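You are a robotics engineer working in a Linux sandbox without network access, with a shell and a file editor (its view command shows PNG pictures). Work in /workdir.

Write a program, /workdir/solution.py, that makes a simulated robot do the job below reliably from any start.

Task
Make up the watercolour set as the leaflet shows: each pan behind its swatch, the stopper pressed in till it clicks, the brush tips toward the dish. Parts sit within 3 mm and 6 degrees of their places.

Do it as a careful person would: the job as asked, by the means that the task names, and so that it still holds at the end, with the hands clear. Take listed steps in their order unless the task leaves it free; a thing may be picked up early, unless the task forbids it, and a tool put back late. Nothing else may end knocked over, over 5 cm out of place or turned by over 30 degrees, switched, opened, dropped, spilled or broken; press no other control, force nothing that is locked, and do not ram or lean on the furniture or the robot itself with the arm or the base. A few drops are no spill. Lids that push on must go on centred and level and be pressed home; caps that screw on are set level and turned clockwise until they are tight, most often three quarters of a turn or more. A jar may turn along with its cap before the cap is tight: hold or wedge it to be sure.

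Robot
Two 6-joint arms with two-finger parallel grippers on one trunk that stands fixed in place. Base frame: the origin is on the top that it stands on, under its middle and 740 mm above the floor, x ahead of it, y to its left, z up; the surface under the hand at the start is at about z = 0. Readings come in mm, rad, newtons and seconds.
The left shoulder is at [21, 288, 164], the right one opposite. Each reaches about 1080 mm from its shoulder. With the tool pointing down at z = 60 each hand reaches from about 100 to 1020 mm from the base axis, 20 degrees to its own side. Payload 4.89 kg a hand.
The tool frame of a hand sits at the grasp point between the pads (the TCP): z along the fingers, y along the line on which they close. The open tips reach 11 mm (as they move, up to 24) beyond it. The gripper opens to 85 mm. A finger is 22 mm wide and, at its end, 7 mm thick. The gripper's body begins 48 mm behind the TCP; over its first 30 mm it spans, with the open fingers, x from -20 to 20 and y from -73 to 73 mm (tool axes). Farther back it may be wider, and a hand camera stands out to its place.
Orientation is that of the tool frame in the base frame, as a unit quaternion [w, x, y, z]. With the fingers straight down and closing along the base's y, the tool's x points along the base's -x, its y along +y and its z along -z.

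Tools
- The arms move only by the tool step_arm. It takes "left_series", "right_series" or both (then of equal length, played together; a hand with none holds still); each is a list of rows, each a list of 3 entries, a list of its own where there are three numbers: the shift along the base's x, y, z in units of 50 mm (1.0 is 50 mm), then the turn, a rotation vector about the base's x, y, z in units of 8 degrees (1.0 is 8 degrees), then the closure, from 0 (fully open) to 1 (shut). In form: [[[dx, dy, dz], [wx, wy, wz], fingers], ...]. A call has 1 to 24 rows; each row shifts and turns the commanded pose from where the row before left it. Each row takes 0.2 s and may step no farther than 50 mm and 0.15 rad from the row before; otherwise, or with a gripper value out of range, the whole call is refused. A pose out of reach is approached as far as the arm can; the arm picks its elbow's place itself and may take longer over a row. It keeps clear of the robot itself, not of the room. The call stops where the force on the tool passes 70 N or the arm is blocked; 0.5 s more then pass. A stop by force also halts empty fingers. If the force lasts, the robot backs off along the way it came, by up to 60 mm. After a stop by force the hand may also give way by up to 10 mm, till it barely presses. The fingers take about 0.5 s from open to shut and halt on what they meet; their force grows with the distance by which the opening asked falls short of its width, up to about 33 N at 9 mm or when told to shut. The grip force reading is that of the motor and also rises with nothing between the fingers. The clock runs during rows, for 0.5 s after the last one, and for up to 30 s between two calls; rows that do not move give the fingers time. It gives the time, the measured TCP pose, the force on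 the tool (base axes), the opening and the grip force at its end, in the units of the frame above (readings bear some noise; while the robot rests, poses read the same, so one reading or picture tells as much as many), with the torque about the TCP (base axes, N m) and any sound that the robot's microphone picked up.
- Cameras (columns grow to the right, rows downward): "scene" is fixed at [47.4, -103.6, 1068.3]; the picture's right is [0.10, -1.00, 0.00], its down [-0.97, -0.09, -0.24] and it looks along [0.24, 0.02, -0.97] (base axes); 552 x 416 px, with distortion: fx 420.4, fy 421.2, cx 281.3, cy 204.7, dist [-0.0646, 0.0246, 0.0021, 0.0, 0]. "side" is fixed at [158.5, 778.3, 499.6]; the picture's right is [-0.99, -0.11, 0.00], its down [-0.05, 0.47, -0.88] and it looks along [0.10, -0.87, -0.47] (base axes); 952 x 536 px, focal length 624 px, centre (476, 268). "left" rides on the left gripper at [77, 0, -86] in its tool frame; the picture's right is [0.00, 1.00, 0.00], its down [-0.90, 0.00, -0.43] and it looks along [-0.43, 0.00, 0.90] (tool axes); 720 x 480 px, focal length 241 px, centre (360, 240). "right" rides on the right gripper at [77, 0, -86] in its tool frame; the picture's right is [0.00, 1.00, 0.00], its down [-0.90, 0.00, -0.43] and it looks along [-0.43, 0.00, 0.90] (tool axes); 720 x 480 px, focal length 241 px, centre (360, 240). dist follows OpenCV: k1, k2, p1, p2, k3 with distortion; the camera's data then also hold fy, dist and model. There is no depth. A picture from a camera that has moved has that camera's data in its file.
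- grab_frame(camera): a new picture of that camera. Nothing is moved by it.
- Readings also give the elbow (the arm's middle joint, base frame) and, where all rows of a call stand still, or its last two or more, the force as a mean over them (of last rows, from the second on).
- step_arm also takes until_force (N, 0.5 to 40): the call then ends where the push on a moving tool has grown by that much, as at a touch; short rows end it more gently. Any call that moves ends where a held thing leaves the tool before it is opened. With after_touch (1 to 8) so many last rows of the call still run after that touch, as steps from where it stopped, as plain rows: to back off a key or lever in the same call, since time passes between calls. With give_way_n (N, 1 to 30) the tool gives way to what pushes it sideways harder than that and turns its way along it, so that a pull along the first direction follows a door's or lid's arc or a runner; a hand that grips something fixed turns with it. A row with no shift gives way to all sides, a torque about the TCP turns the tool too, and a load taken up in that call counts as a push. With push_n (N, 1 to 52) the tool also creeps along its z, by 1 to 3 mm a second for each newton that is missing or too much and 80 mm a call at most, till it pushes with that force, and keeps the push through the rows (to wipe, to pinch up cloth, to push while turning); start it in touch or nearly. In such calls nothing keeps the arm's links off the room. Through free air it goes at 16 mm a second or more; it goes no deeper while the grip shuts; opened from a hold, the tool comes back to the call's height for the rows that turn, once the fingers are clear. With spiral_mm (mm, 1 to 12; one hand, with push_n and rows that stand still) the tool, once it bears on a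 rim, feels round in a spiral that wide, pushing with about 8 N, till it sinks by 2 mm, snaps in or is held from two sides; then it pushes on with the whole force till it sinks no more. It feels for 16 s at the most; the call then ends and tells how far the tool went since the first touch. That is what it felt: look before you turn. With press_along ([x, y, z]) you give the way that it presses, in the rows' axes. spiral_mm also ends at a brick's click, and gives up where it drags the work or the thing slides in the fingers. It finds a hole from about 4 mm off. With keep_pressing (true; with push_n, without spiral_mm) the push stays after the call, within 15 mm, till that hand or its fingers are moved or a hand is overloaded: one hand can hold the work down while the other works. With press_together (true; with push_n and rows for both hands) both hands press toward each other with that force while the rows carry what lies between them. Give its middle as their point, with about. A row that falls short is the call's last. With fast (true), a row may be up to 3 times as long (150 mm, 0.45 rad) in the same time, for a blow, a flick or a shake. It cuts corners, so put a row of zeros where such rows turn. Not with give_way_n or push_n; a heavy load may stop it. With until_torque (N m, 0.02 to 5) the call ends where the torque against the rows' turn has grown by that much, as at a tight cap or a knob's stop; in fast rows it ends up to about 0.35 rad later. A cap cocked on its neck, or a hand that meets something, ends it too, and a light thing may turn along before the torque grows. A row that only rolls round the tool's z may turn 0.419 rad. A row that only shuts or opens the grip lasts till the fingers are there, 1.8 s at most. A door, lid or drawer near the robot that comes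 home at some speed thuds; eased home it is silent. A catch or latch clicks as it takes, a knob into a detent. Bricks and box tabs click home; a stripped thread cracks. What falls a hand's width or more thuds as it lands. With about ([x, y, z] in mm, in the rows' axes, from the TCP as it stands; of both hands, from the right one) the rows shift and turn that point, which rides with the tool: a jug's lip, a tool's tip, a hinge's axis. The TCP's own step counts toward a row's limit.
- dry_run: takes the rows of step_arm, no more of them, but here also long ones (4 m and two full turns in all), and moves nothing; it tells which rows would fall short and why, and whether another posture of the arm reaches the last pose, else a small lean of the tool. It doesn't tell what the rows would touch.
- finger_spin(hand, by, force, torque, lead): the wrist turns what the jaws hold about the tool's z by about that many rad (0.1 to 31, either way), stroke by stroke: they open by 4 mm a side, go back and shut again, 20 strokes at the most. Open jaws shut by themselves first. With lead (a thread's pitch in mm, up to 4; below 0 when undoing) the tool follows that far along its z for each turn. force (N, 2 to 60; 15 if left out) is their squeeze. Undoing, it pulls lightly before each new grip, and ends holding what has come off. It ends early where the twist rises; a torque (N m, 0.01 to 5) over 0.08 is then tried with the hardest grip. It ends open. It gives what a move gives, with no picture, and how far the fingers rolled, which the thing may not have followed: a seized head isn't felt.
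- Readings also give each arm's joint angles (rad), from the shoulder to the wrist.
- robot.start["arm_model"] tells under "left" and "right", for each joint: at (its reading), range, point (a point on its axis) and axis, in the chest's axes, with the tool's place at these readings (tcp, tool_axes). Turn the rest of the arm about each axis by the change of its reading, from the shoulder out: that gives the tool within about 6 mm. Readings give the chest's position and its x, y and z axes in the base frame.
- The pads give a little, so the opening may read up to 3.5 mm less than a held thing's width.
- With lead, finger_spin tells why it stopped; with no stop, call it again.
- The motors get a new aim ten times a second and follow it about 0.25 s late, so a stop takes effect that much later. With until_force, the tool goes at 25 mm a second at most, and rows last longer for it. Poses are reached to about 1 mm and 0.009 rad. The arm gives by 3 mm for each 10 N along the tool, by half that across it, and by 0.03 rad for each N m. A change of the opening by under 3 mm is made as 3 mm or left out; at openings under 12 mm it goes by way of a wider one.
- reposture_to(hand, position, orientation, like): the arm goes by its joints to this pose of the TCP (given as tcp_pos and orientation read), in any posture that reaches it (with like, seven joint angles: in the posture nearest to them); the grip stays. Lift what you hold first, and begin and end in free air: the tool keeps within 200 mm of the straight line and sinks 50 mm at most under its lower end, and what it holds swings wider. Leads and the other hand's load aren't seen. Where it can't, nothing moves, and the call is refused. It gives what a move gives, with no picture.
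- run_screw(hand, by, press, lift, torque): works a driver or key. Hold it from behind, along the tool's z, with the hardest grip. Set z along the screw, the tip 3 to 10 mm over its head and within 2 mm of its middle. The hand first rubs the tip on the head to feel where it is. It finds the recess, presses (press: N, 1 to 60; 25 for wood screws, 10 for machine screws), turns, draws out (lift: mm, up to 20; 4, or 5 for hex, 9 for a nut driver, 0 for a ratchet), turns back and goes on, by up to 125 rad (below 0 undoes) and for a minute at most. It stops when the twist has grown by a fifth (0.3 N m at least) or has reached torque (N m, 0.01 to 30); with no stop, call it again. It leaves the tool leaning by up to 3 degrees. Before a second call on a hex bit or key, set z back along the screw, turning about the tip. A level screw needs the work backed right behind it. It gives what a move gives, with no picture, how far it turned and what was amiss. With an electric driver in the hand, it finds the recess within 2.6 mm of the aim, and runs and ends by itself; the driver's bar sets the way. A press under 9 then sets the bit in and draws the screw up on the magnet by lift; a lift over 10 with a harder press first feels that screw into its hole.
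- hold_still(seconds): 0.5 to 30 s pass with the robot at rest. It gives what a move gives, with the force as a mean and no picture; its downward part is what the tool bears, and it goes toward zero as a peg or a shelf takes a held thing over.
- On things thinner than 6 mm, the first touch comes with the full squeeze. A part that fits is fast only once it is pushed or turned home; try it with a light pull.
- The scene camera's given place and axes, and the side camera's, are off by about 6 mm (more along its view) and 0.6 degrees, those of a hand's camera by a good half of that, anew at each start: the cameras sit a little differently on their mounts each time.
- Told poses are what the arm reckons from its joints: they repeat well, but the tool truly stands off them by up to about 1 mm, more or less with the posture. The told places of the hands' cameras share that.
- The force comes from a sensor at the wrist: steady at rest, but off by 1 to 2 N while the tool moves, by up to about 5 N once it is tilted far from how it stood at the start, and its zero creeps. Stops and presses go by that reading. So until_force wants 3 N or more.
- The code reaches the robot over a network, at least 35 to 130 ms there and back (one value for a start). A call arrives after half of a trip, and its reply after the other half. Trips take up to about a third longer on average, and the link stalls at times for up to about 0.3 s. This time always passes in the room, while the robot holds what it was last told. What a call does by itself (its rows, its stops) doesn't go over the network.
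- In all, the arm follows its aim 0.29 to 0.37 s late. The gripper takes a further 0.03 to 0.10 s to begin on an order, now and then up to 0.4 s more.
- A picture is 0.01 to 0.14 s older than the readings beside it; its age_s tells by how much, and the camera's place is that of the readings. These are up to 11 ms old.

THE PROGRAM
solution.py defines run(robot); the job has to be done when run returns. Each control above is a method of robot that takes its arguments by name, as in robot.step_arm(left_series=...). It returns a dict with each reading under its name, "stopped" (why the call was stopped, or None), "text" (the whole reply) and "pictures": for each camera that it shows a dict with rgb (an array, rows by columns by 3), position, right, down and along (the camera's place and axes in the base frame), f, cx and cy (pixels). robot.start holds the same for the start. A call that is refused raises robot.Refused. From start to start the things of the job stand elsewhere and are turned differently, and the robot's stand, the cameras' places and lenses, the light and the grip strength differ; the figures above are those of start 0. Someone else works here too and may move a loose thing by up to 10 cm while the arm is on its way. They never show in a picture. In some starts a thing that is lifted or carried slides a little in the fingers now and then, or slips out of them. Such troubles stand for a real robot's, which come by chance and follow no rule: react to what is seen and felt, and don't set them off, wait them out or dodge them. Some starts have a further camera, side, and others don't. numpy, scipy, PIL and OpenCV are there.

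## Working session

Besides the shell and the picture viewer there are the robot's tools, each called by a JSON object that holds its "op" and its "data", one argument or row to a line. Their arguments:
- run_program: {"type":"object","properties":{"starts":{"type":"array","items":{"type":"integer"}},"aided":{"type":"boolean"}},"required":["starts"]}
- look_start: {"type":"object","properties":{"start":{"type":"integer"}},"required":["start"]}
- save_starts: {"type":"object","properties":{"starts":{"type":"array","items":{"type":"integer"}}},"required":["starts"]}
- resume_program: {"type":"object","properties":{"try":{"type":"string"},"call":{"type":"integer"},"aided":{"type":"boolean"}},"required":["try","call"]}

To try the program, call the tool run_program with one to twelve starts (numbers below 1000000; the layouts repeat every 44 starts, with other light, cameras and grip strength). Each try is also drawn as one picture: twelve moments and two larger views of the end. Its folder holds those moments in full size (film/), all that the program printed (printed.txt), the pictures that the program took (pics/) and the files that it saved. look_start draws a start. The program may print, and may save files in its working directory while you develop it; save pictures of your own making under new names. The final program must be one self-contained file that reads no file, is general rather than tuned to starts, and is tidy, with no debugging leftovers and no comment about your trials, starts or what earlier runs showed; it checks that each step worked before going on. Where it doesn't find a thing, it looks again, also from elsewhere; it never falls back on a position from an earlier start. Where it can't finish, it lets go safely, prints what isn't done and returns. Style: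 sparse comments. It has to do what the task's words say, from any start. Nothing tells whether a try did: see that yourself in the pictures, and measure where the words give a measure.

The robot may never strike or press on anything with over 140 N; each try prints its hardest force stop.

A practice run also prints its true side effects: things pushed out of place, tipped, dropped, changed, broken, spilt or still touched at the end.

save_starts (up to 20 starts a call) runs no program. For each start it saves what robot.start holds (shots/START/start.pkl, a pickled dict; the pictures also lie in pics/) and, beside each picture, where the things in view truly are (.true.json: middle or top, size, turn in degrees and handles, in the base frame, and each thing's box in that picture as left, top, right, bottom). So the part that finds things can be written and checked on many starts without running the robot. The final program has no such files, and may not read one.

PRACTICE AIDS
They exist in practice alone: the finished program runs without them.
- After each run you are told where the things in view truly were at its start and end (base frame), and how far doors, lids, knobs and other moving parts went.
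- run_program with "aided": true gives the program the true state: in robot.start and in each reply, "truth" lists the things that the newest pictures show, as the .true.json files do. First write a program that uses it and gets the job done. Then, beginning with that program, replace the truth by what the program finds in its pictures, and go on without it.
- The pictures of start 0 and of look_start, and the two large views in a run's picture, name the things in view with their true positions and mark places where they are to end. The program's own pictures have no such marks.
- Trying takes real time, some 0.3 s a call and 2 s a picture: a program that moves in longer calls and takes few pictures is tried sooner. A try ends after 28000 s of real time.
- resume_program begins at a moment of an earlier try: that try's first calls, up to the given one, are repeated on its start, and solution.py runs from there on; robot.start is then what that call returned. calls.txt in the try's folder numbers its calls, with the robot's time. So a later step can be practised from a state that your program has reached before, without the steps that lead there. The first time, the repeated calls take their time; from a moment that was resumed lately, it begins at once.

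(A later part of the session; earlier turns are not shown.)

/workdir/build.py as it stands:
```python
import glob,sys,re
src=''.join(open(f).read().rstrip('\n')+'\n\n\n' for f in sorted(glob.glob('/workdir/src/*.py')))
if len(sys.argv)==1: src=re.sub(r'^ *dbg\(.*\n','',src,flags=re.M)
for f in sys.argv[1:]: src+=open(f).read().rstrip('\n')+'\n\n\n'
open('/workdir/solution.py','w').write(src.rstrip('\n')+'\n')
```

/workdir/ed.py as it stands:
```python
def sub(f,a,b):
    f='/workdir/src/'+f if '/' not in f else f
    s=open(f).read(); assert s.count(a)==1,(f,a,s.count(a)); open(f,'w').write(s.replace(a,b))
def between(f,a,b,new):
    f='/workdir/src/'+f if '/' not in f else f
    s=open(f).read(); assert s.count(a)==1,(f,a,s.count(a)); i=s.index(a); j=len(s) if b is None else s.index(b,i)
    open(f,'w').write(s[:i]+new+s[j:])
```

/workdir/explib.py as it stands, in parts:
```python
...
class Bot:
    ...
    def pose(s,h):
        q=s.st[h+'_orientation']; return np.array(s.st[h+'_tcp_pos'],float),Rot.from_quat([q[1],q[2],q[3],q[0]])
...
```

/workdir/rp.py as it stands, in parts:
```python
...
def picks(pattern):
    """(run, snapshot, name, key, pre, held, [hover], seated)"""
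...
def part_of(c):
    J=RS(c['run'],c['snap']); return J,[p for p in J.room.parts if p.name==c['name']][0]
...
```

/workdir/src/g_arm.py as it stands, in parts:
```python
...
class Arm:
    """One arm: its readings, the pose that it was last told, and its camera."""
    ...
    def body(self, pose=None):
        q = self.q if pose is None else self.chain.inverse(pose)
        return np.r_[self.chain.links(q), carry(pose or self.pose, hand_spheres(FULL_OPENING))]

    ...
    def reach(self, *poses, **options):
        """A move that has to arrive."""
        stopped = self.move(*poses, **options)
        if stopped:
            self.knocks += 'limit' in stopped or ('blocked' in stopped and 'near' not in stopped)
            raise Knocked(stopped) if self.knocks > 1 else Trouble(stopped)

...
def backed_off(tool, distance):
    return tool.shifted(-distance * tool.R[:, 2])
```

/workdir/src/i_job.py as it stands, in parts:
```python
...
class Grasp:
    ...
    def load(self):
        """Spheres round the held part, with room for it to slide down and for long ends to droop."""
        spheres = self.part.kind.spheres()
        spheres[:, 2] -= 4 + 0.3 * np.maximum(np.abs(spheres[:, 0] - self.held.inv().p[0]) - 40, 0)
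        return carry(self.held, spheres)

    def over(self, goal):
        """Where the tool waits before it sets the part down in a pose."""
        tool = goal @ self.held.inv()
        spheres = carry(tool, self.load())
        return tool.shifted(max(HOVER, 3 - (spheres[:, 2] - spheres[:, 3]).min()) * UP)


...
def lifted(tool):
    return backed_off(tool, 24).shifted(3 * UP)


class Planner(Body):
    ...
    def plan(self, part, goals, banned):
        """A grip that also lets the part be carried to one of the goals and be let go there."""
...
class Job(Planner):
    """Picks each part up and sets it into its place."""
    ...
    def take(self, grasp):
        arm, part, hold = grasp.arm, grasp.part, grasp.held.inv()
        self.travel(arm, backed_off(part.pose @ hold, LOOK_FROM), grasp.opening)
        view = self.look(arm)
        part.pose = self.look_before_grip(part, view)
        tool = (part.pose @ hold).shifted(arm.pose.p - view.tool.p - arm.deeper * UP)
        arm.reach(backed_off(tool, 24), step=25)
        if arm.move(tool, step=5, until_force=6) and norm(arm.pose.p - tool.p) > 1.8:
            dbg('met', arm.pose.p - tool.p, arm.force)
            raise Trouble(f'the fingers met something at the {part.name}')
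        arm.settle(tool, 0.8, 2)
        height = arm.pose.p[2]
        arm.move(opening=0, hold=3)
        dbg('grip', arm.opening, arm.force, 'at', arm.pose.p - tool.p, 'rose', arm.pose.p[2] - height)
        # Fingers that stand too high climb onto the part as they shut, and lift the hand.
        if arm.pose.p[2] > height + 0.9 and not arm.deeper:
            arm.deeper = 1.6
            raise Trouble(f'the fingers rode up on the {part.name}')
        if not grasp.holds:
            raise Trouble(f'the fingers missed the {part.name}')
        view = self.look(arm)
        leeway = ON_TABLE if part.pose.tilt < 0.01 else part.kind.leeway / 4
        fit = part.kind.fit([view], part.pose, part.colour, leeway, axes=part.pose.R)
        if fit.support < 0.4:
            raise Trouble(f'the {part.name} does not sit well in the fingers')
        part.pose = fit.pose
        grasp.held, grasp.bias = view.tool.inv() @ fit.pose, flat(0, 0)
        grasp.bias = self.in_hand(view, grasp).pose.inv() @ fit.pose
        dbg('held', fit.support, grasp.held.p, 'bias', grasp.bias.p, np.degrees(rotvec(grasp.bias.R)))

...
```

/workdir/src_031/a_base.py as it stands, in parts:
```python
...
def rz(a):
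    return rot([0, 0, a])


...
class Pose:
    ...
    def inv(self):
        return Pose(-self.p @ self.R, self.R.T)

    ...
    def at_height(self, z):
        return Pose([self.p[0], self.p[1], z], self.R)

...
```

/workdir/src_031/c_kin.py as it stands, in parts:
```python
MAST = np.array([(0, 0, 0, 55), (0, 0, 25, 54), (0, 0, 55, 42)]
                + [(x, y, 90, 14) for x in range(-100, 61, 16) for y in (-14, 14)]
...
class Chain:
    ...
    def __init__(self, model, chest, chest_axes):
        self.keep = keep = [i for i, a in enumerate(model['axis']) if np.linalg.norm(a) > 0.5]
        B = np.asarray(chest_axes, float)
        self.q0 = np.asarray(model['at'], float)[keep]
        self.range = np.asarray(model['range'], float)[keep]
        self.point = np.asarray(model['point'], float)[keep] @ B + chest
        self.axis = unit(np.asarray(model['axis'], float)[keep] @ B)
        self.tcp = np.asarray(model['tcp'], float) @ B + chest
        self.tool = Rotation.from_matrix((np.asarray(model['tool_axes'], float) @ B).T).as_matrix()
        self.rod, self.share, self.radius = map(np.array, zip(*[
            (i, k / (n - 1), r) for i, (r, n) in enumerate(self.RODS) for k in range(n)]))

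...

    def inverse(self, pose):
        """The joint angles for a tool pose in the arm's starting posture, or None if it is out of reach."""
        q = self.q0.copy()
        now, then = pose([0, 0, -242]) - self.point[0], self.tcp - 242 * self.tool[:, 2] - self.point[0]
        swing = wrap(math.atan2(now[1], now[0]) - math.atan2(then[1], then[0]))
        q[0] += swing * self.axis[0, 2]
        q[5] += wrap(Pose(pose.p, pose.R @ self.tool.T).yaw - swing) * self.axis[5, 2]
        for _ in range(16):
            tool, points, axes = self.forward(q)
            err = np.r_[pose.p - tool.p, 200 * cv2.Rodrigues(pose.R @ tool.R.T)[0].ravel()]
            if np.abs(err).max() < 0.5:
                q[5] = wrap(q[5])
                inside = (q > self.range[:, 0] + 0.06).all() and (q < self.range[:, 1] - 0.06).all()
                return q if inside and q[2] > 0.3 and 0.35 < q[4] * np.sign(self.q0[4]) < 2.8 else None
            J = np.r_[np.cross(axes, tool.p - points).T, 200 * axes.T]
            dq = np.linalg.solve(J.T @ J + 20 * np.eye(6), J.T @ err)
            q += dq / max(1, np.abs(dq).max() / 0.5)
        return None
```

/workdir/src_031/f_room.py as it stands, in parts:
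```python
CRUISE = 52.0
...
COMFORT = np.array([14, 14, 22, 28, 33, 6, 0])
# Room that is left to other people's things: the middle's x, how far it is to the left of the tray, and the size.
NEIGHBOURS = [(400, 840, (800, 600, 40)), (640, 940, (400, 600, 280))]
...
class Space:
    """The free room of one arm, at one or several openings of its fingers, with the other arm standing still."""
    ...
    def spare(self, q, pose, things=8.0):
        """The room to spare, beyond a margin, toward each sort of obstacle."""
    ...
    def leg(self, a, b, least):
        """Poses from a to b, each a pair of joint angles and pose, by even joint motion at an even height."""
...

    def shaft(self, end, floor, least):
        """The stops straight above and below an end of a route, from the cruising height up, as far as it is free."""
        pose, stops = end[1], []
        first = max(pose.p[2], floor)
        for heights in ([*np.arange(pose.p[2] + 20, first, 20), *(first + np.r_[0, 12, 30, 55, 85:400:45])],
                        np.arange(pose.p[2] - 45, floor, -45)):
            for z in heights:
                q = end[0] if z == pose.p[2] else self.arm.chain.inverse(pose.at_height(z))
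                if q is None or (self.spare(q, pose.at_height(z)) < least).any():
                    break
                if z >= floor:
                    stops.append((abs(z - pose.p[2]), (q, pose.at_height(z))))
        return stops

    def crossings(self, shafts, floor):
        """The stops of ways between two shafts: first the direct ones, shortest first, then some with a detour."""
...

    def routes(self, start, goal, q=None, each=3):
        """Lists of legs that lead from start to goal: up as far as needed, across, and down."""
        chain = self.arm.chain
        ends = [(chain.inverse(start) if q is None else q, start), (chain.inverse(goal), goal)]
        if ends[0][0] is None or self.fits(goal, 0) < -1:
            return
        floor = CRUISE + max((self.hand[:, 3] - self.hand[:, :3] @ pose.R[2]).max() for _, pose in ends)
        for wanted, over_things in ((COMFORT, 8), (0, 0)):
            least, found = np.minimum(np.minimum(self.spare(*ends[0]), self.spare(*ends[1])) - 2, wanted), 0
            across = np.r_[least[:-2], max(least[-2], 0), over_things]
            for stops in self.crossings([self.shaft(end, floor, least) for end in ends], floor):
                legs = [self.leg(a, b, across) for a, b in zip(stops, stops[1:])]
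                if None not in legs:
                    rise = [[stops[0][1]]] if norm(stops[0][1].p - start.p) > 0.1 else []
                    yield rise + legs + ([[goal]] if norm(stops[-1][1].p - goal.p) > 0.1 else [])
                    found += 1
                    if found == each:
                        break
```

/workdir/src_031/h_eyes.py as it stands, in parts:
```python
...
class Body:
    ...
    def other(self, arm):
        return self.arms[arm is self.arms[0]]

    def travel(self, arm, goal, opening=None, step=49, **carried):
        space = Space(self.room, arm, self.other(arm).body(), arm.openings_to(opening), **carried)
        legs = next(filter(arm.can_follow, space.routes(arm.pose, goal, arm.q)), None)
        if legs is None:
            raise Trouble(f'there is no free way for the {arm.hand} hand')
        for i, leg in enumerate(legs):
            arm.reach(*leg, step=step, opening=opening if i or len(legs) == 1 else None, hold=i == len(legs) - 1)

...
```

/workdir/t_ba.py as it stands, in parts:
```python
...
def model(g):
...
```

View /workdir/runs/032_start9016/film.png

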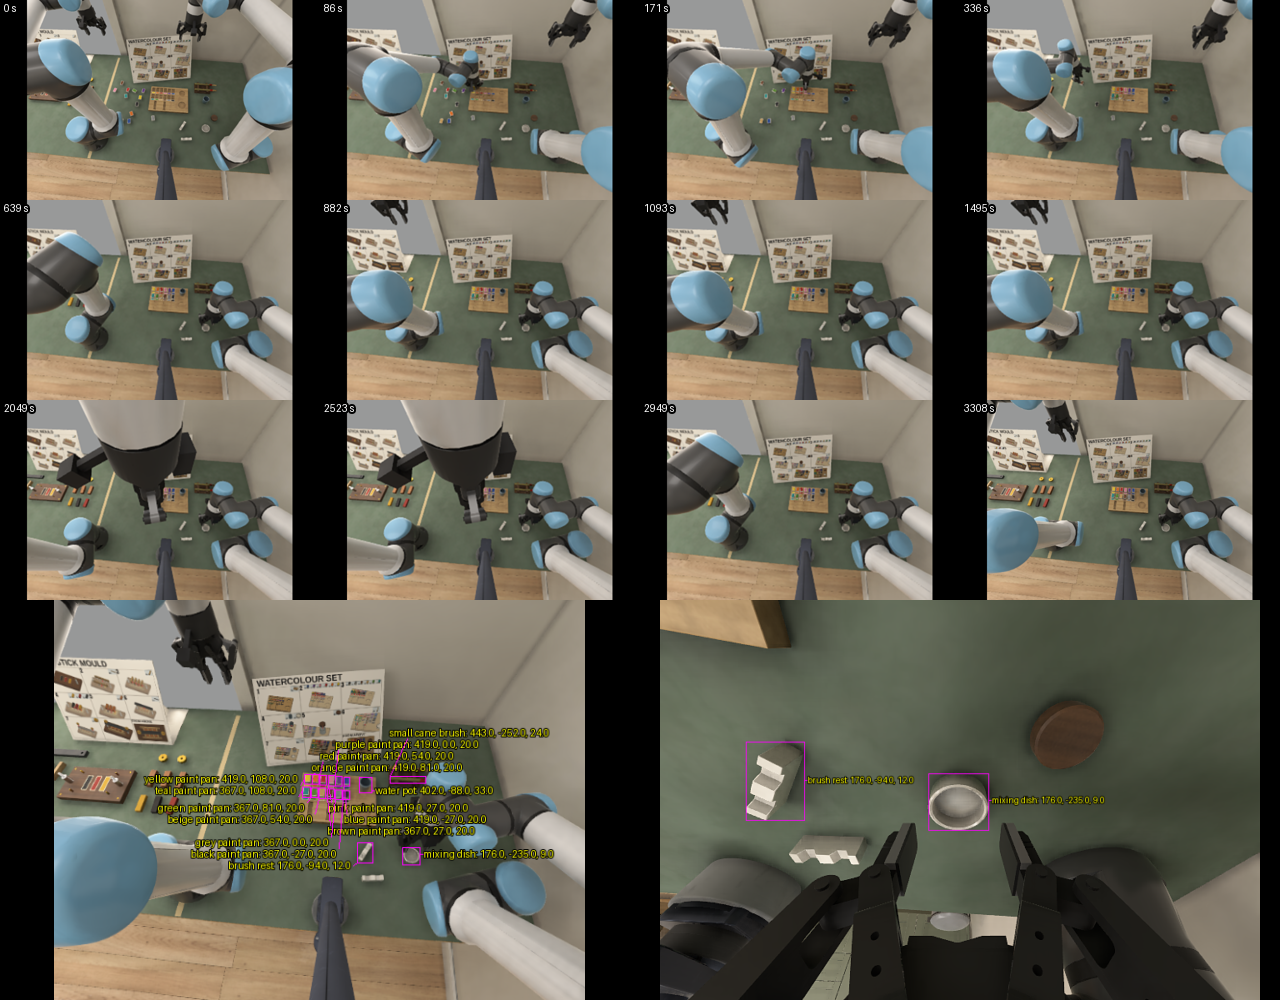

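```bash
cd /workdir && cat > /tmp/e3.py <<'EOF'
import sys; sys.path.insert(0,'/workdir')
from ed import *
sub('c_kin.py',"""        self.range = np.asarray(model['range'], float)[keep]
""","""        self.range = np.asarray(model['range'], float)[keep]
        self.range[2, 0], self.range[4] = 0.24, np.sort(np.copysign((0.29, 2.86), self.q0[4]))
""")
sub('c_kin.py','''    def inverse(self, pose):
        """The joint angles for a tool pose in the arm's starting posture, or None if it is out of reach."""''','''    def inverse(self, pose, margin=JOINT_MARGIN):
        """The joint angles for a tool pose in the arm's starting posture, or None if it is out of reach."""''')
sub('c_kin.py','''                inside = (q > self.range[:, 0] + 0.06).all() and (q < self.range[:, 1] - 0.06).all()
                return q if inside and q[2] > 0.3 and 0.35 < q[4] * np.sign(self.q0[4]) < 2.8 else None
''','''                return q if (q > self.range[:, 0] + margin).all() and (q < self.range[:, 1] - margin).all() else None
''')
sub('c_kin.py',"MAST = np.array(","JOINT_MARGIN = 0.06\nMAST = np.array(")
sub('f_room.py','''# Room that is left to other''','''# What a route keeps, best first: room to spare, room over things, and room to the joints' limits. No plan counts on
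# the last, so that an arm that ends up a little off its plan still gets away.
STANDARDS = [(COMFORT, 8, JOINT_MARGIN), (0, 0, JOINT_MARGIN), (-3, -3, -0.02)]
# Room that is left to other''')
sub('f_room.py',"def shaft(self, end, floor, least):","def shaft(self, end, floor, least, margin):")
sub('f_room.py',"self.arm.chain.inverse(pose.at_height(z))\n","self.arm.chain.inverse(pose.at_height(z), margin)\n")
between('f_room.py',"    def routes(self, start","                legs = [self.leg(",'''    def routes(self, start, goal, q=None, planning=True, each=3):
        """Lists of legs that lead from start to goal: up as far as needed, across, and down."""
        chain = self.arm.chain
        floor = CRUISE + max((self.hand[:, 3] - self.hand[:, :3] @ pose.R[2]).max() for pose in (start, goal))
        for wanted, over_things, margin in STANDARDS[:-1] if planning else STANDARDS:
            ends = [(chain.inverse(start, margin) if q is None else q, start), (chain.inverse(goal, margin), goal)]
            if any(end[0] is None for end in ends) or self.spare(*ends[1], 0).min() < min(over_things, 0) - 1:
                continue
            least, found = np.minimum(np.minimum(self.spare(*ends[0]), self.spare(*ends[1])) - 2, wanted), 0
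            across = np.r_[least[:-2], max(least[-2], min(over_things, 0)), over_things]
            for stops in self.crossings([self.shaft(end, floor, least, margin) for end in ends], floor):
''')
sub('h_eyes.py',"space.routes(arm.pose, goal, arm.q))","space.routes(arm.pose, goal, arm.q, planning=False))")
sub('i_job.py','''        height = arm.pose.p[2]
''','')
sub('i_job.py',", 'rose', arm.pose.p[2] - height)",")")
sub('i_job.py',"if arm.pose.p[2] > height + 0.9 and not arm.deeper:","if arm.pose.p[2] > tool.p[2] + 1.3 and not arm.deeper:")
EOF
python /tmp/e3.py && sed -n 136,226p src/f_room.py; grep -n "inverse(" src/*.py | cut -c1-170; grep -A42 "plan beige" runs/032_start9020/printed.txt | cut -c1-200 | head -44
```

```text
        outside = np.maximum([face, np.abs(y) - width / 2, z - LEAFLET_HEIGHT], 0)
        return np.hypot(np.maximum(outside[0], outside[2]), outside[1]) - spheres[:, 3]


class Space:
    """The free room of one arm, at one or several openings of its fingers, with the other arm standing still."""

    def __init__(self, room, arm, others, openings, but=(), load=np.zeros((0, 4))):
        self.room, self.arm, self.others, self.blocks = room, arm, others, room.blocks(but)
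        self.hand = np.concatenate([*map(hand_spheres, np.unique(openings)), load])

    def spare(self, q, pose, things=8.0):
        """The room to spare, beyond a margin, toward each sort of obstacle."""
        links, hand = self.arm.chain.links(q), carry(pose, self.hand)
        moving, tip, forearm = np.r_[links[5:], hand], np.r_[links[Chain.WRIST], hand], links[Chain.FOREARM]
        x, y, _, r = moving.T
        gaps = ((y - r).min() - self.room.right, self.room.far - (x + r).max(),
                gap(moving, MAST), gap(moving, self.others), gap(tip, links[Chain.SHOULDER]),
                self.room.leaflet_gaps(np.r_[forearm, hand]).min(),
                block_gaps(np.r_[forearm + (0, 0, 0, 22), hand], self.blocks).min())
        return np.subtract(gaps, (8, 8, 4, 12, 12, things + 2, things))

    def fits(self, pose, things=8.0):
        q = self.arm.chain.inverse(pose)
        return -99.0 if q is None else self.spare(q, pose, things).min()

    def leg(self, a, b, least):
        """Poses from a to b, each a pair of joint angles and pose, by even joint motion at an even height."""
        (qa, pa), (qb, pb) = a, b
        n = max(1, math.ceil(max(norm(pb.p - pa.p) / 22, np.abs(qb - qa).max() / 0.07)))
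        straight = norm(pb.p - pa.p) < 130 and norm(rotvec(pb.R @ pa.R.T)) < 0.02
        poses = [None] * n
        for i in sorted(range(n), key=lambda i: (i + 1) % 5):
            t = (i + 1) / n
            q, p = qa + t * (qb - qa), pa.p + t * (pb.p - pa.p)
            poses[i] = Pose(p, pb.R) if straight or t == 1 else self.arm.chain.forward(q)[0].at_height(p[2])
            if (self.spare(q, poses[i]) < least).any():
                return None
        return poses[(n - 1) % 2::2]

    def shaft(self, end, floor, least, margin):
        """The stops straight above and below an end of a route, from the cruising height up, as far as it is free."""
        pose, stops = end[1], []
        first = max(pose.p[2], floor)
        for heights in ([*np.arange(pose.p[2] + 20, first, 20), *(first + np.r_[0, 12, 30, 55, 85:400:45])],
                        np.arange(pose.p[2] - 45, floor, -45)):
            for z in heights:
                q = end[0] if z == pose.p[2] else self.arm.chain.inverse(pose.at_height(z), margin)
                if q is None or (self.spare(q, pose.at_height(z)) < least).any():
                    break
                if z >= floor:
                    stops.append((abs(z - pose.p[2]), (q, pose.at_height(z))))
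        return stops

    def crossings(self, shafts, floor):
        """The stops of ways between two shafts: first the direct ones, shortest first, then some with a detour."""
        chain, rng = self.arm.chain, np.random.default_rng(0)
        pairs = sorted(itertools.product(*shafts), key=lambda pair: np.sort([stop[0] for stop in pair]) @ (1, 2))
        pairs = [(a, b) for (_, a), (_, b) in pairs]
        yield from pairs
        for k in range(120 if pairs else 0):
            a, b = pairs[rng.integers(len(pairs))]
            q = (a[0] + b[0]) / 2
            middle = chain.forward(q)[0].shifted((100 + k) * rng.uniform(-1, 1, 3))
            detour = chain.inverse(middle.at_height(max(floor, middle.p[2])))
            if detour is not None:
                detour[5] = q[5]
                yield a, (detour, chain.forward(detour)[0]), b

    def routes(self, start, goal, q=None, planning=True, each=3):
        """Lists of legs that lead from start to goal: up as far as needed, across, and down."""
        chain = self.arm.chain
        floor = CRUISE + max((self.hand[:, 3] - self.hand[:, :3] @ pose.R[2]).max() for pose in (start, goal))
        for wanted, over_things, margin in STANDARDS[:-1] if planning else STANDARDS:
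            ends = [(chain.inverse(start, margin) if q is None else q, start), (chain.inverse(goal, margin), goal)]
            if any(end[0] is None for end in ends) or self.spare(*ends[1], 0).min() < min(over_things, 0) - 1:
                continue
            least, found = np.minimum(np.minimum(self.spare(*ends[0]), self.spare(*ends[1])) - 2, wanted), 0
            across = np.r_[least[:-2], max(least[-2], min(over_things, 0)), over_things]
            for stops in self.crossings([self.shaft(end, floor, least, margin) for end in ends], floor):
                legs = [self.leg(a, b, across) for a, b in zip(stops, stops[1:])]
                if None not in legs:
                    rise = [[stops[0][1]]] if norm(stops[0][1].p - start.p) > 0.1 else []
                    yield rise + legs + ([[goal]] if norm(stops[-1][1].p - goal.p) > 0.1 else [])
                    found += 1
                    if found == each:
                        break
src/c_kin.py:66:    def inverse(self, pose, margin=JOINT_MARGIN):
src/f_room.py:159:        q = self.arm.chain.inverse(pose)
src/f_room.py:183:                q = end[0] if z == pose.p[2] else self.arm.chain.inverse(pose.at_height(z), margin)
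src/f_room.py:200:            detour = chain.inverse(middle.at_height(max(floor, middle.p[2])))
src/f_room.py:210:            ends = [(chain.inverse(start, margin) if q is None else q, start), (chain.inverse(goal, margin), goal)]
src/g_arm.py:39:        q = self.q if pose is None else self.chain.inverse(pose)
src/h_eyes.py:89:                q = arm.chain.inverse(pose)
src/i_job.py:72:                stops = [(arm.chain.inverse(p), p) for p in (tool, backed_off(tool, LOOK_FROM))]
src/i_job.py:95:        roll = arm.chain.inverse(start)
src/i_job.py:100:                q = arm.chain.inverse(tool)
[s8] plan beige pan ('left', 180, 0) 0 44.0 327.4 True
[v53] pre beige pan 1.0 50 [0.2  0.15 0.  ]
grip 30.8 [-0.1 -0.3  1.2] at [-0.21  0.27 -0.63] rose 0.0
[v54] held 0.9 [-0.36 -0.16 29.76] bias [ 0.    0.01 -0.63] [-0.01 -0.06 -0.22]
[v55]   tray 1.0 269 [-0.19  0.01  0.17] -0.0
  hand 1.0 slid [-0.01  0.05  0.01] [0.03 0.09 0.49] rel [-0.77  0.87 16.56] [ 0.39 -0.12  0.26]
  down 0 aim [0. 0.] end [-0.02 -0.01  3.86] [ 0.41  0.49 -0.3 ] [-0.06  0.04 -0.03]
[v56]   tray 0.99 238 [ 0.25 -0.04  0.21] -0.03
  hand 1.0 slid [-0.01  0.05  0.01] [0.03 0.09 0.49] rel [0.09 0.42 3.89] [ 0.32 -0.07 -0.21]
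  down 1 aim [0.25 0.  ] end [-0.42 -0.56  4.28] [0.5  0.09 1.4 ] [-0.03 -0.03  0.01]
[v57]   tray 0.99 241 [0.04 0.03 0.27] -0.01
  hand 1.0 slid [-0.01  0.06  0.01] [0.03 0.08 0.5 ] rel [0.03 0.22 4.16] [-0.17  0.08  0.3 ]
  down 2 aim [0.5  0.25] end [-0.07  0.22  4.36] [-0.3   0.11 -0.2 ] [-0.01 -0.03  0.02]
[v58]   tray 0.99 239 [0.   0.12 0.21] 0.09
  hand 1.0 slid [-0.01  0.05  0.01] [0.03 0.09 0.49] rel [-0.05  0.    4.16] [-0.16  0.05 -0.26]
  down 3 aim [-1.25  0.  ] end [ 0.37 -0.07  4.86] [ 0.19 -0.4   1.2 ] [ 0.03 -0.08 -0.01]
[v59]   tray 1.0 251 [-0.32 -0.13  0.08] -0.02
  hand 1.0 slid [-0.01  0.05  0.01] [0.03 0.09 0.51] rel [0.83 0.12 5.05] [ 0.37 -0.04  0.22]
  down 4 aim [1.25 0.  ] end [-0.18 -0.17  4.34] [-0.19  0.4   0.  ] [-0.07 -0.05  0.02]
[v60]   tray 1.0 245 [0.07 1.44 0.26] 0.12
  hand 1.0 slid [-0.01  0.06  0.02] [0.03 0.08 0.5 ] rel [-0.11  0.32  4.22] [-0.16  0.06 -0.37]
  down 5 aim [1.25 0.  ] end [0.44 0.17 5.42] [-0.7  -0.19  1.1 ] [ 0.01 -0.11  0.01]
[v61]   tray 0.99 250 [ 0.18 -0.21  0.05] 0.0
  hand 1.0 slid [-0.01  0.06  0.02] [0.03 0.08 0.51] rel [-1.76 -0.37  5.56] [-0.12  0.01  0.14]
  down 6 aim [0.5  0.25] end [-0.56 -0.14  4.27] [-0.19  0.5  -0.2 ] [-0.07 -0.07  0.01]
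[v62]   tray 1.0 256 [-0.43  0.22  0.13] 0.07
  hand 1.0 slid [-0.01  0.05  0.01] [0.03 0.09 0.5 ] rel [0.06 0.2  4.19] [ 0.35 -0.04  0.07]
  down 7 aim [1.25 0.  ] end [0.32 0.83 5.49] [-0.29  0.21  0.3 ] [-0.07 -0.05  0.02]
[v63]   tray 1.0 252 [ 0.02 -0.    0.08] -0.01
  hand 1.0 slid [-0.01  0.06  0.02] [0.03 0.08 0.5 ] rel [-1.4  -0.81  5.57] [-0.15  0.03  0.07]
  down 8 aim [ 1.25 -0.25] end [-0.7  -0.44  3.78] [0.51 0.49 0.2 ] [-0.04  0.07  0.  ]
[v64]   tray 0.99 239 [0.29 0.44 0.22] 0.03
  hand 1.0 slid [-0.01  0.05  0.01] [0.03 0.09 0.5 ] rel [-0.07  0.36  3.93] [-0.01 -0.04  0.01]
  down 9 aim [ 1.25 -0.25] end [-0.48 -0.15 -0.17] [-0.6  -0.18  1.5 ] [-0.02  0.   -0.02]
[v65]   tray 1.0 327 [-0.28  0.19 -0.04] 0.06
seated beige pan 1.0 50 [0.14 0.16 0.  ] 0.96
[s9] plan brown pan ('right', 0, 0) 0 44.0 90.4 True
[v66] pre brown pan 1.0 50 [ 0.93 -0.08  0.  ]
grip 31.2 [ 0.5 -0.7  1.1] at [-0.25  0.17  0.45] rose 0.0
[v67] held 1.0 [-0.9   0.3  30.63] bias [ 0.   -0.   -0.03] [0.   0.01 0.01]
[v68]   tray 1.0 267 [-0.8  -0.52 -0.14] -0.18
  hand 1.0 slid [ 0.01 -0.05 -2.42] [-0.02 -0.01  0.41] rel [ 1.42 -1.38 13.79] [-0.49  0.16  0.27]
  down 0 aim [0. 0.] end [ 0.33  0.28 -0.32] [-0.11 -0.8   3.  ] [ 0.12 -0.06 -0.05]
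```

```bash
cd /workdir && cat > /tmp/e4.py <<'EOF'
import sys; sys.path.insert(0,'/workdir')
from ed import *
between('f_room.py',"# What a route keeps","# Room that is left",'''# What a route keeps, best first: room to spare, room while crossing past the leaflet and over things, and room to the
# joints' limits. No plan counts on the last, so that an arm that ends up a little off its plan still gets away.
STANDARDS = [(COMFORT, (0, 8), JOINT_MARGIN), (0, (0, 0), JOINT_MARGIN), (-3, (-3, -3), -0.02)]
''')
sub('f_room.py',"for wanted, over_things, margin in","for wanted, crossing, margin in")
sub('f_room.py',"< min(over_things, 0) - 1:","< -1:")
sub('f_room.py',"across = np.r_[least[:-2], max(least[-2], min(over_things, 0)), over_things]","across = np.r_[least[:-2], np.maximum(least[-2:], crossing)]")
EOF
python /tmp/e4.py && cat > u60.py <<'EOF'
# can the arm always get on and get away when it ends up a little off its plan?
from rp import *
import random
Arm.can_follow=lambda s,l:True
Job.use=lambda s,a,p=0:None
dbg=lambda *a:None
random.seed(int(sys.argv[1])); rng=np.random.default_rng(int(sys.argv[1]))
C=[c for pat in ('025_*','031_*','032_*','020_*') for c in picks(pat)]
C=[c for c in C if c['key'][2]!=0 or 'pan' not in c['name'] or random.random()<0.3]; random.shuffle(C)
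C=[c for c in picks('032_start9016') if c['name']=='dish']+C
n=0; bad=Counter(); t0=time.time()
for c in C:
    if time.time()-t0>float(sys.argv[2]): break
    J,part=part_of(c); r=J.room
    if part.fallen: continue
    g=J.plan(part,[r.tray@part.place],set())
    if g is None: print('no plan',c['run'],c['name']); continue
    arm=g.arm; others=J.other(arm).body(J.other(arm).parks[g.park]); hold=g.held.inv(); n+=1; p0=part.pose
    def route(a,b,ops,planning,**k):
        q=arm.chain.inverse(a,-0.02)
        return q is not None and next(Space(r,arm,others,ops,**k).routes(a,b,q,planning),None) is not None
    for k in range(3):
        J_=lambda p:Pose(p.p+rng.uniform(-1,1,3)*(3,3,1),rz(rng.uniform(-0.03,0.03))@p.R)
        part.pose=J_(p0); tool=part.pose@hold; end=J_(g.goal)@hold
        tests={'carry':(lifted(tool),J_(g.over(g.goal)),g.width,dict(but=[part],load=g.load())),
               'leave look':(backed_off(tool,42),arm.parks[0],g.opening,{}),
               'leave look wide':(backed_off(tool,42),arm.parks[0],(g.opening,60,85),{}),
               'leave place':(backed_off(end,42),arm.parks[0],g.width+6,{})}
        for name,(a,b,ops,kw) in tests.items():
            if not route(a,b,ops,True,**kw):
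                ok=route(a,b,ops,False,**kw); bad[name,ok]+=1
                if not ok:
                    alt=[route(a,p,ops,False,**kw) for p in arm.parks] if name!='carry' else ''
                    print(c['run'],c['snap'],c['name'],g.key,g.park,p0.p[:2].round(),name,'STUCK',alt)
print(n,bad)
EOF
(python u60.py 1 270 > /tmp/a1.txt & python u60.py 2 270 > /tmp/a2.txt; wait); cat /tmp/a1.txt /tmp/a2.txt
```

```text
247 Counter({('carry', True): 1, ('leave look', True): 1, ('leave look wide', True): 1})
032_start9011 18 right rest ('left', -90, 0) 0 [ 376. -356.] leave look STUCK [False, True, False]
032_start9011 18 right rest ('left', -90, 0) 0 [ 376. -356.] leave look wide STUCK [False, True, False]
032_start9011 18 right rest ('left', -90, 0) 0 [ 376. -356.] leave look STUCK [False, True, False]
032_start9011 18 right rest ('left', -90, 0) 0 [ 376. -356.] leave look wide STUCK [False, True, False]
032_start9011 18 right rest ('left', -90, 0) 0 [ 376. -356.] leave look STUCK [False, True, False]
032_start9011 18 right rest ('left', -90, 0) 0 [ 376. -356.] leave look wide STUCK [False, True, False]
207 Counter({('leave look', False): 3, ('leave look wide', False): 3})
```

```bash
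cd /workdir && python build.py xdbg.py && rm -rf src_033 && cp -r src src_033 && df -h /workdir | tail -1
```

```text
/dev/vda        252G   17G   65G  21% /
```

{"op": "run_program", "data": {
  "starts": [9016,9021,9022,9023,9024,9025,9026,9027,9028,9029,9030,9031]
}}

```text
start 9016: the program ran to its end; ended at 614 s after 503 calls; force stops 0; side effects: none; picture: runs/033_start9016/film.png
truly, at the start (base frame, mm): yellow paint pan middle [353.0, 194.0, 8.0], turned -91.0 degrees; orange paint pan middle [232.0, 232.0, 8.0], turned -62.0 degrees; red paint pan middle [407.0, 290.0, 8.0], turned -97.0 degrees; pink paint pan middle [398.0, 381.0, 8.0], turned -103.0 degrees; purple paint pan middle [409.0, 180.0, 8.0], turned -99.0 degrees; blue paint pan middle [182.0, 238.0, 8.0], turned -81.0 degrees; teal paint pan middle [357.0, 293.0, 8.0], turned -76.0 degrees; green paint pan middle [403.0, 242.0, 8.0], turned -28.0 degrees; beige paint pan middle [178.0, 286.0, 8.0], turned -93.0 degrees; brown paint pan middle [461.0, 344.0, 8.0], turned -94.0 degrees; grey paint pan middle [214.0, 91.0, 8.0], turned 102.0 degrees; black paint pan middle [302.0, 208.0, 8.0], turned -87.0 degrees; mixing dish middle [172.0, -235.0, 9.0], turned -121.0 degrees; water pot middle [363.0, -244.0, 21.0], turned 133.0 degrees; brush rest middle [176.0, -94.0, 12.0], turned -120.0 degrees; small cane brush middle [443.0, -252.0, 24.0], turned -90.0 degrees
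truly, at the end (base frame, mm): yellow paint pan middle [419.0, 108.0, 20.0], turned -90.0 degrees; orange paint pan middle [419.0, 81.0, 20.0], turned 90.0 degrees; red paint pan middle [419.0, 54.0, 20.0], turned -90.0 degrees; pink paint pan middle [419.0, 27.0, 20.0], turned -90.0 degrees; purple paint pan middle [419.0, 0.0, 20.0], turned -90.0 degrees; blue paint pan middle [419.0, -26.0, 20.0], turned -90.0 degrees; teal paint pan middle [367.0, 108.0, 20.0], turned 90.0 degrees; green paint pan middle [367.0, 81.0, 20.0], turned 90.0 degrees; beige paint pan middle [367.0, 54.0, 20.0], turned -90.0 degrees; brown paint pan middle [367.0, 27.0, 20.0], turned -90.0 degrees; grey paint pan middle [367.0, 1.0, 20.0], turned 90.0 degrees; black paint pan middle [367.0, -27.0, 20.0], turned -90.0 degrees; mixing dish middle [315.0, -87.0, 21.0], turned 93.0 degrees; water pot middle [404.0, -87.0, 33.0], turned 71.0 degrees; brush rest middle [302.0, 26.0, 24.0], turned -90.0 degrees; small cane brush middle [287.0, 34.0, 36.0], turned -89.0 degrees
                                                                                                                                                                                                                                                                                                                                                                                                                                                                                                                                                                                                                                                                                                                                                                                                                                                                                                                                                                                                                                                                                                                                                                                                                                                                                                                                                                                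                                                                                                                                                                                                                                                                                                                                                                                                                                                                                                                                                                                                                                                                                                                                                                                                                                                                                                                                                                                                                                                                                                                                                                                                               
end

start 9021: the program ran to its end; ended at 788 s after 560 calls; force stops 0; side effects: none; picture: runs/033_start9021/film.png
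truly, at the start (base frame, mm): yellow paint pan middle [130.0, 183.0, 8.0], turned -52.0 degrees; orange paint pan middle [128.0, 234.0, 8.0], turned -81.0 degrees; red paint pan middle [316.0, 284.0, 8.0], turned -91.0 degrees; pink paint pan middle [247.0, 380.0, 8.0], turned -85.0 degrees; purple paint pan middle [367.0, 184.0, 8.0], turned -5.0 degrees; blue paint pan middle [197.0, 387.0, 8.0], turned -101.0 degrees; teal paint pan middle [262.0, 280.0, 8.0], turned -63.0 degrees; green paint pan middle [308.0, 183.0, 8.0], turned -118.0 degrees; beige paint pan middle [177.0, 281.0, 8.0], turned -101.0 degrees; brown paint pan middle [256.0, 337.0, 8.0], turned -88.0 degrees; grey paint pan middle [210.0, 169.0, 8.0], turned -114.0 degrees; black paint pan middle [222.0, 231.0, 8.0], turned -131.0 degrees; mixing dish middle [91.0, -235.0, 9.0], turned -93.0 degrees; water pot middle [34.0, -155.0, 21.0], turned 70.0 degrees; brush rest middle [118.0, 65.0, 12.0], turned -164.0 degrees; small cane brush middle [343.0, -252.0, 24.0], turned -90.0 degrees
truly, at the end (base frame, mm): yellow paint pan middle [319.0, 108.0, 20.0], turned 91.0 degrees; orange paint pan middle [319.0, 81.0, 20.0], turned 90.0 degrees; red paint pan middle [319.0, 54.0, 20.0], turned -90.0 degrees; pink paint pan middle [319.0, 27.0, 20.0], turned -90.0 degrees; purple paint pan middle [319.0, 0.0, 20.0], turned -90.0 degrees; blue paint pan middle [319.0, -27.0, 20.0], turned -90.0 degrees; teal paint pan middle [267.0, 108.0, 20.0], turned -91.0 degrees; green paint pan middle [267.0, 81.0, 20.0], turned -90.0 degrees; beige paint pan middle [267.0, 54.0, 20.0], turned -90.0 degrees; brown paint pan middle [267.0, 27.0, 20.0], turned -90.0 degrees; grey paint pan middle [267.0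, 0.0, 20.0], turned -90.0 degrees; black paint pan middle [267.0, -27.0, 20.0], turned 90.0 degrees; mixing dish middle [215.0, -87.0, 22.0], turned -124.0 degrees; water pot middle [303.0, -87.0, 33.0], turned 70.0 degrees; brush rest middle [203.0, 88.0, 24.0], turned -90.0 degrees; small cane brush middle [218.0, 35.0, 36.0], turned -90.0 degrees
                                                                                                                                                                                                                                                                                                                                                                                                                                                                                                                                                                                                                                                                                                                                                                                                                                                                                                                                                                                                                                                                                                                                                                                                                                                                                                                                                                                                                                                                                                                                                                                                                                                                                                                                                                                                                                                                                                                                                                                                                                                                                                                               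                                                                                                                                                                                                                                                                                                                                                                                                                                                                
end

start 9022: the program ran to its end; ended at 590 s after 502 calls; force stops 0; side effects: none; picture: runs/033_start9022/film.png
truly, at the start (base frame, mm): yellow paint pan middle [367.0, 169.0, 8.0], turned 144.0 degrees; orange paint pan middle [225.0, 261.0, 8.0], turned -84.0 degrees; red paint pan middle [454.0, 290.0, 8.0], turned -61.0 degrees; pink paint pan middle [359.0, 359.0, 8.0], turned 35.0 degrees; purple paint pan middle [447.0, 183.0, 8.0], turned -80.0 degrees; blue paint pan middle [275.0, 330.0, 8.0], turned -134.0 degrees; teal paint pan middle [388.0, 285.0, 8.0], turned -86.0 degrees; green paint pan middle [433.0, 236.0, 8.0], turned -97.0 degrees; beige paint pan middle [210.0, 166.0, 8.0], turned -129.0 degrees; brown paint pan middle [516.0, 353.0, 8.0], turned -112.0 degrees; grey paint pan middle [294.0, 210.0, 8.0], turned -64.0 degrees; black paint pan middle [324.0, 264.0, 8.0], turned -154.0 degrees; mixing dish middle [205.0, -269.0, 9.0], turned -87.0 degrees; water pot middle [187.0, -21.0, 21.0], turned -104.0 degrees; brush rest middle [160.0, -102.0, 12.0], turned -80.0 degrees; small cane brush middle [443.0, -252.0, 24.0], turned -90.0 degrees
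truly, at the end (base frame, mm): yellow paint pan middle [419.0, 108.0, 20.0], turned -91.0 degrees; orange paint pan middle [419.0, 81.0, 20.0], turned 90.0 degrees; red paint pan middle [419.0, 54.0, 20.0], turned 90.0 degrees; pink paint pan middle [419.0, 27.0, 20.0], turned -90.0 degrees; purple paint pan middle [419.0, 0.0, 20.0], turned -90.0 degrees; blue paint pan middle [419.0, -27.0, 20.0], turned -90.0 degrees; teal paint pan middle [367.0, 108.0, 20.0], turned 90.0 degrees; green paint pan middle [367.0, 81.0, 20.0], turned 90.0 degrees; beige paint pan middle [367.0, 54.0, 20.0], turned -90.0 degrees; brown paint pan middle [367.0, 27.0, 20.0], turned -90.0 degrees; grey paint pan middle [367.0, 0.0, 20.0], turned -90.0 degrees; black paint pan middle [367.0, -27.0, 20.0], turned 91.0 degrees; mixing dish middle [314.0, -88.0, 21.0], turned 94.0 degrees; water pot middle [403.0, -87.0, 33.0], turned -106.0 degrees; brush rest middle [302.0, 26.0, 24.0], turned 90.0 degrees; small cane brush middle [317.0, 35.0, 36.0], turned -90.0 degrees
                                                                                                                                                                                                                                                                                                                                                                                                                                                                                                                                                                                                                                                                                                                                                                                                                                                                                                                                                                                                                                                                                                                                                                                                                                                                                                                                                                                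                                                                                                                                                                                                                                                                                                                                                                                                                                                                                                                                                                                                                                                                                                                                                                                                                                                                                                                                                                                                                                                                                                                                                                                                               
end

start 9023: the program ran to its end; ended at 666 s after 541 calls; force stops 0; side effects: none; picture: runs/033_start9023/film.png
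truly, at the start (base frame, mm): yellow paint pan middle [486.0, 102.0, 8.0], turned -130.0 degrees; orange paint pan middle [292.0, 230.0, 8.0], turned -77.0 degrees; red paint pan middle [359.0, 184.0, 8.0], turned -129.0 degrees; pink paint pan middle [242.0, 229.0, 8.0], turned -98.0 degrees; purple paint pan middle [461.0, 170.0, 8.0], turned -113.0 degrees; blue paint pan middle [274.0, 341.0, 8.0], turned -105.0 degrees; teal paint pan middle [359.0, 300.0, 8.0], turned 22.0 degrees; green paint pan middle [415.0, 268.0, 8.0], turned -73.0 degrees; beige paint pan middle [172.0, 181.0, 8.0], turned -72.0 degrees; brown paint pan middle [471.0, 309.0, 8.0], turned -68.0 degrees; grey paint pan middle [232.0, 87.0, 8.0], turned -92.0 degrees; black paint pan middle [283.0, 155.0, 8.0], turned -88.0 degrees; mixing dish middle [217.0, -323.0, 9.0], turned -107.0 degrees; water pot middle [219.0, -217.0, 21.0], turned 131.0 degrees; brush rest middle [350.0, -367.0, 12.0], turned 90.0 degrees; small cane brush middle [443.0, -252.0, 24.0], turned -90.0 degrees
truly, at the end (base frame, mm): yellow paint pan middle [419.0, 108.0, 20.0], turned -90.0 degrees; orange paint pan middle [419.0, 82.0, 20.0], turned 90.0 degrees; red paint pan middle [419.0, 55.0, 20.0], turned -90.0 degrees; pink paint pan middle [419.0, 27.0, 20.0], turned -90.0 degrees; purple paint pan middle [419.0, 0.0, 20.0], turned 90.0 degrees; blue paint pan middle [419.0, -27.0, 20.0], turned 90.0 degrees; teal paint pan middle [367.0, 108.0, 20.0], turned 91.0 degrees; green paint pan middle [367.0, 81.0, 20.0], turned 90.0 degrees; beige paint pan middle [367.0, 54.0, 20.0], turned 91.0 degrees; brown paint pan middle [367.0, 28.0, 20.0], turned -89.0 degrees; grey paint pan middle [368.0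, 0.0, 20.0], turned -90.0 degrees; black paint pan middle [367.0, -27.0, 20.0], turned -90.0 degrees; mixing dish middle [316.0, -87.0, 21.0], turned -77.0 degrees; water pot middle [403.0, -87.0, 33.0], turned 38.0 degrees; brush rest middle [302.0, 88.0, 24.0], turned -90.0 degrees; small cane brush middle [318.0, 35.0, 36.0], turned -90.0 degrees
                                                                                                                                                                                                                                                                                                                                                                                                                                                                                                                                                                                                                                                                                                                                                                                                                                                                                                                                                                                                                                                                                                                                                                                                                                                                                                                                                                                                                                                                                                                                                                                                                                                                                                                                                                                                                                                                                                                                                                                                                                                                                                                               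                                                                                                                                                                                                                                                                                                                                                                                                                                                                
end

start 9024: the program ran to its end; ended at 758 s after 612 calls; force stops 0; side effects: none; picture: runs/033_start9024/film.png
truly, at the start (base frame, mm): yellow paint pan middle [352.0, 158.0, 8.0], turned -101.0 degrees; orange paint pan middle [185.0, 212.0, 8.0], turned -107.0 degrees; red paint pan middle [454.0, 285.0, 8.0], turned -108.0 degrees; pink paint pan middle [302.0, 238.0, 8.0], turned -112.0 degrees; purple paint pan middle [430.0, 190.0, 8.0], turned -91.0 degrees; blue paint pan middle [327.0, 371.0, 8.0], turned -59.0 degrees; teal paint pan middle [384.0, 289.0, 8.0], turned -90.0 degrees; green paint pan middle [487.0, 237.0, 8.0], turned -109.0 degrees; beige paint pan middle [233.0, 310.0, 8.0], turned -120.0 degrees; brown paint pan middle [393.0, 382.0, 8.0], turned -61.0 degrees; grey paint pan middle [274.0, 193.0, 8.0], turned -78.0 degrees; black paint pan middle [367.0, 219.0, 8.0], turned -104.0 degrees; mixing dish middle [210.0, -251.0, 9.0], turned -54.0 degrees; water pot middle [193.0, 41.0, 21.0], turned 160.0 degrees; brush rest middle [487.0, -128.0, 12.0], turned 25.0 degrees; small cane brush middle [443.0, -252.0, 24.0], turned -90.0 degrees
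truly, at the end (base frame, mm): yellow paint pan middle [419.0, 108.0, 20.0], turned -90.0 degrees; orange paint pan middle [419.0, 81.0, 20.0], turned 90.0 degrees; red paint pan middle [419.0, 54.0, 20.0], turned -90.0 degrees; pink paint pan middle [419.0, 27.0, 20.0], turned -90.0 degrees; purple paint pan middle [419.0, 0.0, 20.0], turned -90.0 degrees; blue paint pan middle [419.0, -27.0, 20.0], turned -90.0 degrees; teal paint pan middle [367.0, 108.0, 20.0], turned -90.0 degrees; green paint pan middle [367.0, 81.0, 20.0], turned -90.0 degrees; beige paint pan middle [367.0, 54.0, 20.0], turned -90.0 degrees; brown paint pan middle [367.0, 27.0, 20.0], turned -90.0 degrees; grey paint pan middle [367.0, 0.0, 20.0], turned -90.0 degrees; black paint pan middle [367.0, -27.0, 20.0], turned 89.0 degrees; mixing dish middle [315.0, -88.0, 21.0], turned 174.0 degrees; water pot middle [403.0, -88.0, 33.0], turned 163.0 degrees; brush rest middle [302.0, 88.0, 24.0], turned -90.0 degrees; small cane brush middle [317.0, 34.0, 36.0], turned -90.0 degrees
                                                                                                                                                                                                                                                                                                                                                                                                                                                                                                                                                                                                                                                                                                                                                                                                                                                                                                                                                                                                                                                                                                                                                                                                                                                                                                                                                                            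                                                                                                                                                                                                                                                                                                                                                                                                                                                                                                                                                                                                                                                                                                                                                                                                                                                                                                                                                                                                                                                                                                                                                                                                                   
end

start 9025: the program ran to its end; ended at 696 s after 536 calls; force stops 0; side effects: none; picture: runs/033_start9025/film.png
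truly, at the start (base frame, mm): yellow paint pan middle [294.0, 214.0, 8.0], turned -80.0 degrees; orange paint pan middle [108.0, 161.0, 8.0], turned -77.0 degrees; red paint pan middle [429.0, 299.0, 8.0], turned -93.0 degrees; pink paint pan middle [320.0, 381.0, 8.0], turned -7.0 degrees; purple paint pan middle [250.0, 278.0, 8.0], turned -57.0 degrees; blue paint pan middle [124.0, 325.0, 8.0], turned -82.0 degrees; teal paint pan middle [313.0, 333.0, 8.0], turned -69.0 degrees; green paint pan middle [418.0, 217.0, 8.0], turned -103.0 degrees; beige paint pan middle [215.0, 358.0, 8.0], turned -73.0 degrees; brown paint pan middle [445.0, 400.0, 8.0], turned -101.0 degrees; grey paint pan middle [347.0, 218.0, 8.0], turned -133.0 degrees; black paint pan middle [199.0, 289.0, 8.0], turned -94.0 degrees; mixing dish middle [176.0, -235.0, 9.0], turned 140.0 degrees; water pot middle [257.0, -366.0, 21.0], turned 145.0 degrees; brush rest middle [323.0, -156.0, 12.0], turned -73.0 degrees; small cane brush middle [393.0, -202.0, 24.0], turned -90.0 degrees
truly, at the end (base frame, mm): yellow paint pan middle [369.0, 158.0, 20.0], turned 90.0 degrees; orange paint pan middle [369.0, 131.0, 20.0], turned 89.0 degrees; red paint pan middle [369.0, 104.0, 20.0], turned -90.0 degrees; pink paint pan middle [369.0, 77.0, 20.0], turned -90.0 degrees; purple paint pan middle [369.0, 50.0, 20.0], turned -90.0 degrees; blue paint pan middle [369.0, 23.0, 20.0], turned 90.0 degrees; teal paint pan middle [317.0, 158.0, 20.0], turned 91.0 degrees; green paint pan middle [317.0, 131.0, 20.0], turned -90.0 degrees; beige paint pan middle [317.0, 104.0, 20.0], turned -90.0 degrees; brown paint pan middle [317.0, 77.0, 20.0], turned -90.0 degrees; grey paint pan middle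 [317.0, 50.0, 20.0], turned 90.0 degrees; black paint pan middle [317.0, 23.0, 20.0], turned -90.0 degrees; mixing dish middle [265.0, -38.0, 21.0], turned 172.0 degrees; water pot middle [353.0, -37.0, 33.0], turned 171.0 degrees; brush rest middle [252.0, 76.0, 24.0], turned 90.0 degrees; small cane brush middle [268.0, 85.0, 36.0], turned -89.0 degrees
                                                                                                                                                                                                                                                                                                                                                                                                                                                                                                                                                                                                                                                                                                                                                                                                                                                                                                                                                                                                                                                                                                                                                                                                                                                                                                                                                                                                                                                                                                                                                                                                                                                                                                                                                                                                                                                                                                                                                                                                                                                                                                                         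                                                                                                                                                                                                                                                                                                                                                                                                                                                                      
end

start 9026: the program ran to its end; ended at 813 s after 646 calls; force stops 0; side effects: none; picture: runs/033_start9026/film.png
truly, at the start (base frame, mm): yellow paint pan middle [352.0, 222.0, 8.0], turned -95.0 degrees; orange paint pan middle [286.0, 286.0, 8.0], turned -142.0 degrees; red paint pan middle [476.0, 326.0, 8.0], turned -99.0 degrees; pink paint pan middle [330.0, 434.0, 8.0], turned -58.0 degrees; purple paint pan middle [464.0, 229.0, 8.0], turned 108.0 degrees; blue paint pan middle [176.0, 395.0, 8.0], turned -73.0 degrees; teal paint pan middle [409.0, 332.0, 8.0], turned -83.0 degrees; green paint pan middle [351.0, 331.0, 8.0], turned -109.0 degrees; beige paint pan middle [189.0, 343.0, 8.0], turned -60.0 degrees; brown paint pan middle [444.0, 395.0, 8.0], turned -64.0 degrees; grey paint pan middle [218.0, 169.0, 8.0], turned -66.0 degrees; black paint pan middle [303.0, 213.0, 8.0], turned -99.0 degrees; mixing dish middle [348.0, -146.0, 9.0], turned -59.0 degrees; water pot middle [196.0, 49.0, 21.0], turned 75.0 degrees; brush rest middle [112.0, -236.0, 12.0], turned 111.0 degrees; small cane brush middle [443.0, -202.0, 24.0], turned -90.0 degrees
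truly, at the end (base frame, mm): yellow paint pan middle [419.0, 158.0, 20.0], turned -90.0 degrees; orange paint pan middle [419.0, 131.0, 20.0], turned -89.0 degrees; red paint pan middle [419.0, 104.0, 20.0], turned -89.0 degrees; pink paint pan middle [419.0, 77.0, 20.0], turned -90.0 degrees; purple paint pan middle [419.0, 50.0, 20.0], turned 90.0 degrees; blue paint pan middle [419.0, 23.0, 20.0], turned 90.0 degrees; teal paint pan middle [367.0, 158.0, 20.0], turned -89.0 degrees; green paint pan middle [367.0, 131.0, 20.0], turned -90.0 degrees; beige paint pan middle [367.0, 104.0, 20.0], turned -90.0 degrees; brown paint pan middle [367.0, 77.0, 20.0], turned -90.0 degrees; grey paint pan middle [367.0, 50.0, 20.0], turned -90.0 degrees; black paint pan middle [367.0, 23.0, 20.0], turned -90.0 degrees; mixing dish middle [315.0, -38.0, 21.0], turned 152.0 degrees; water pot middle [404.0, -38.0, 33.0], turned 76.0 degrees; brush rest middle [302.0, 76.0, 24.0], turned 90.0 degrees; small cane brush middle [318.0, 85.0, 36.0], turned -89.0 degrees
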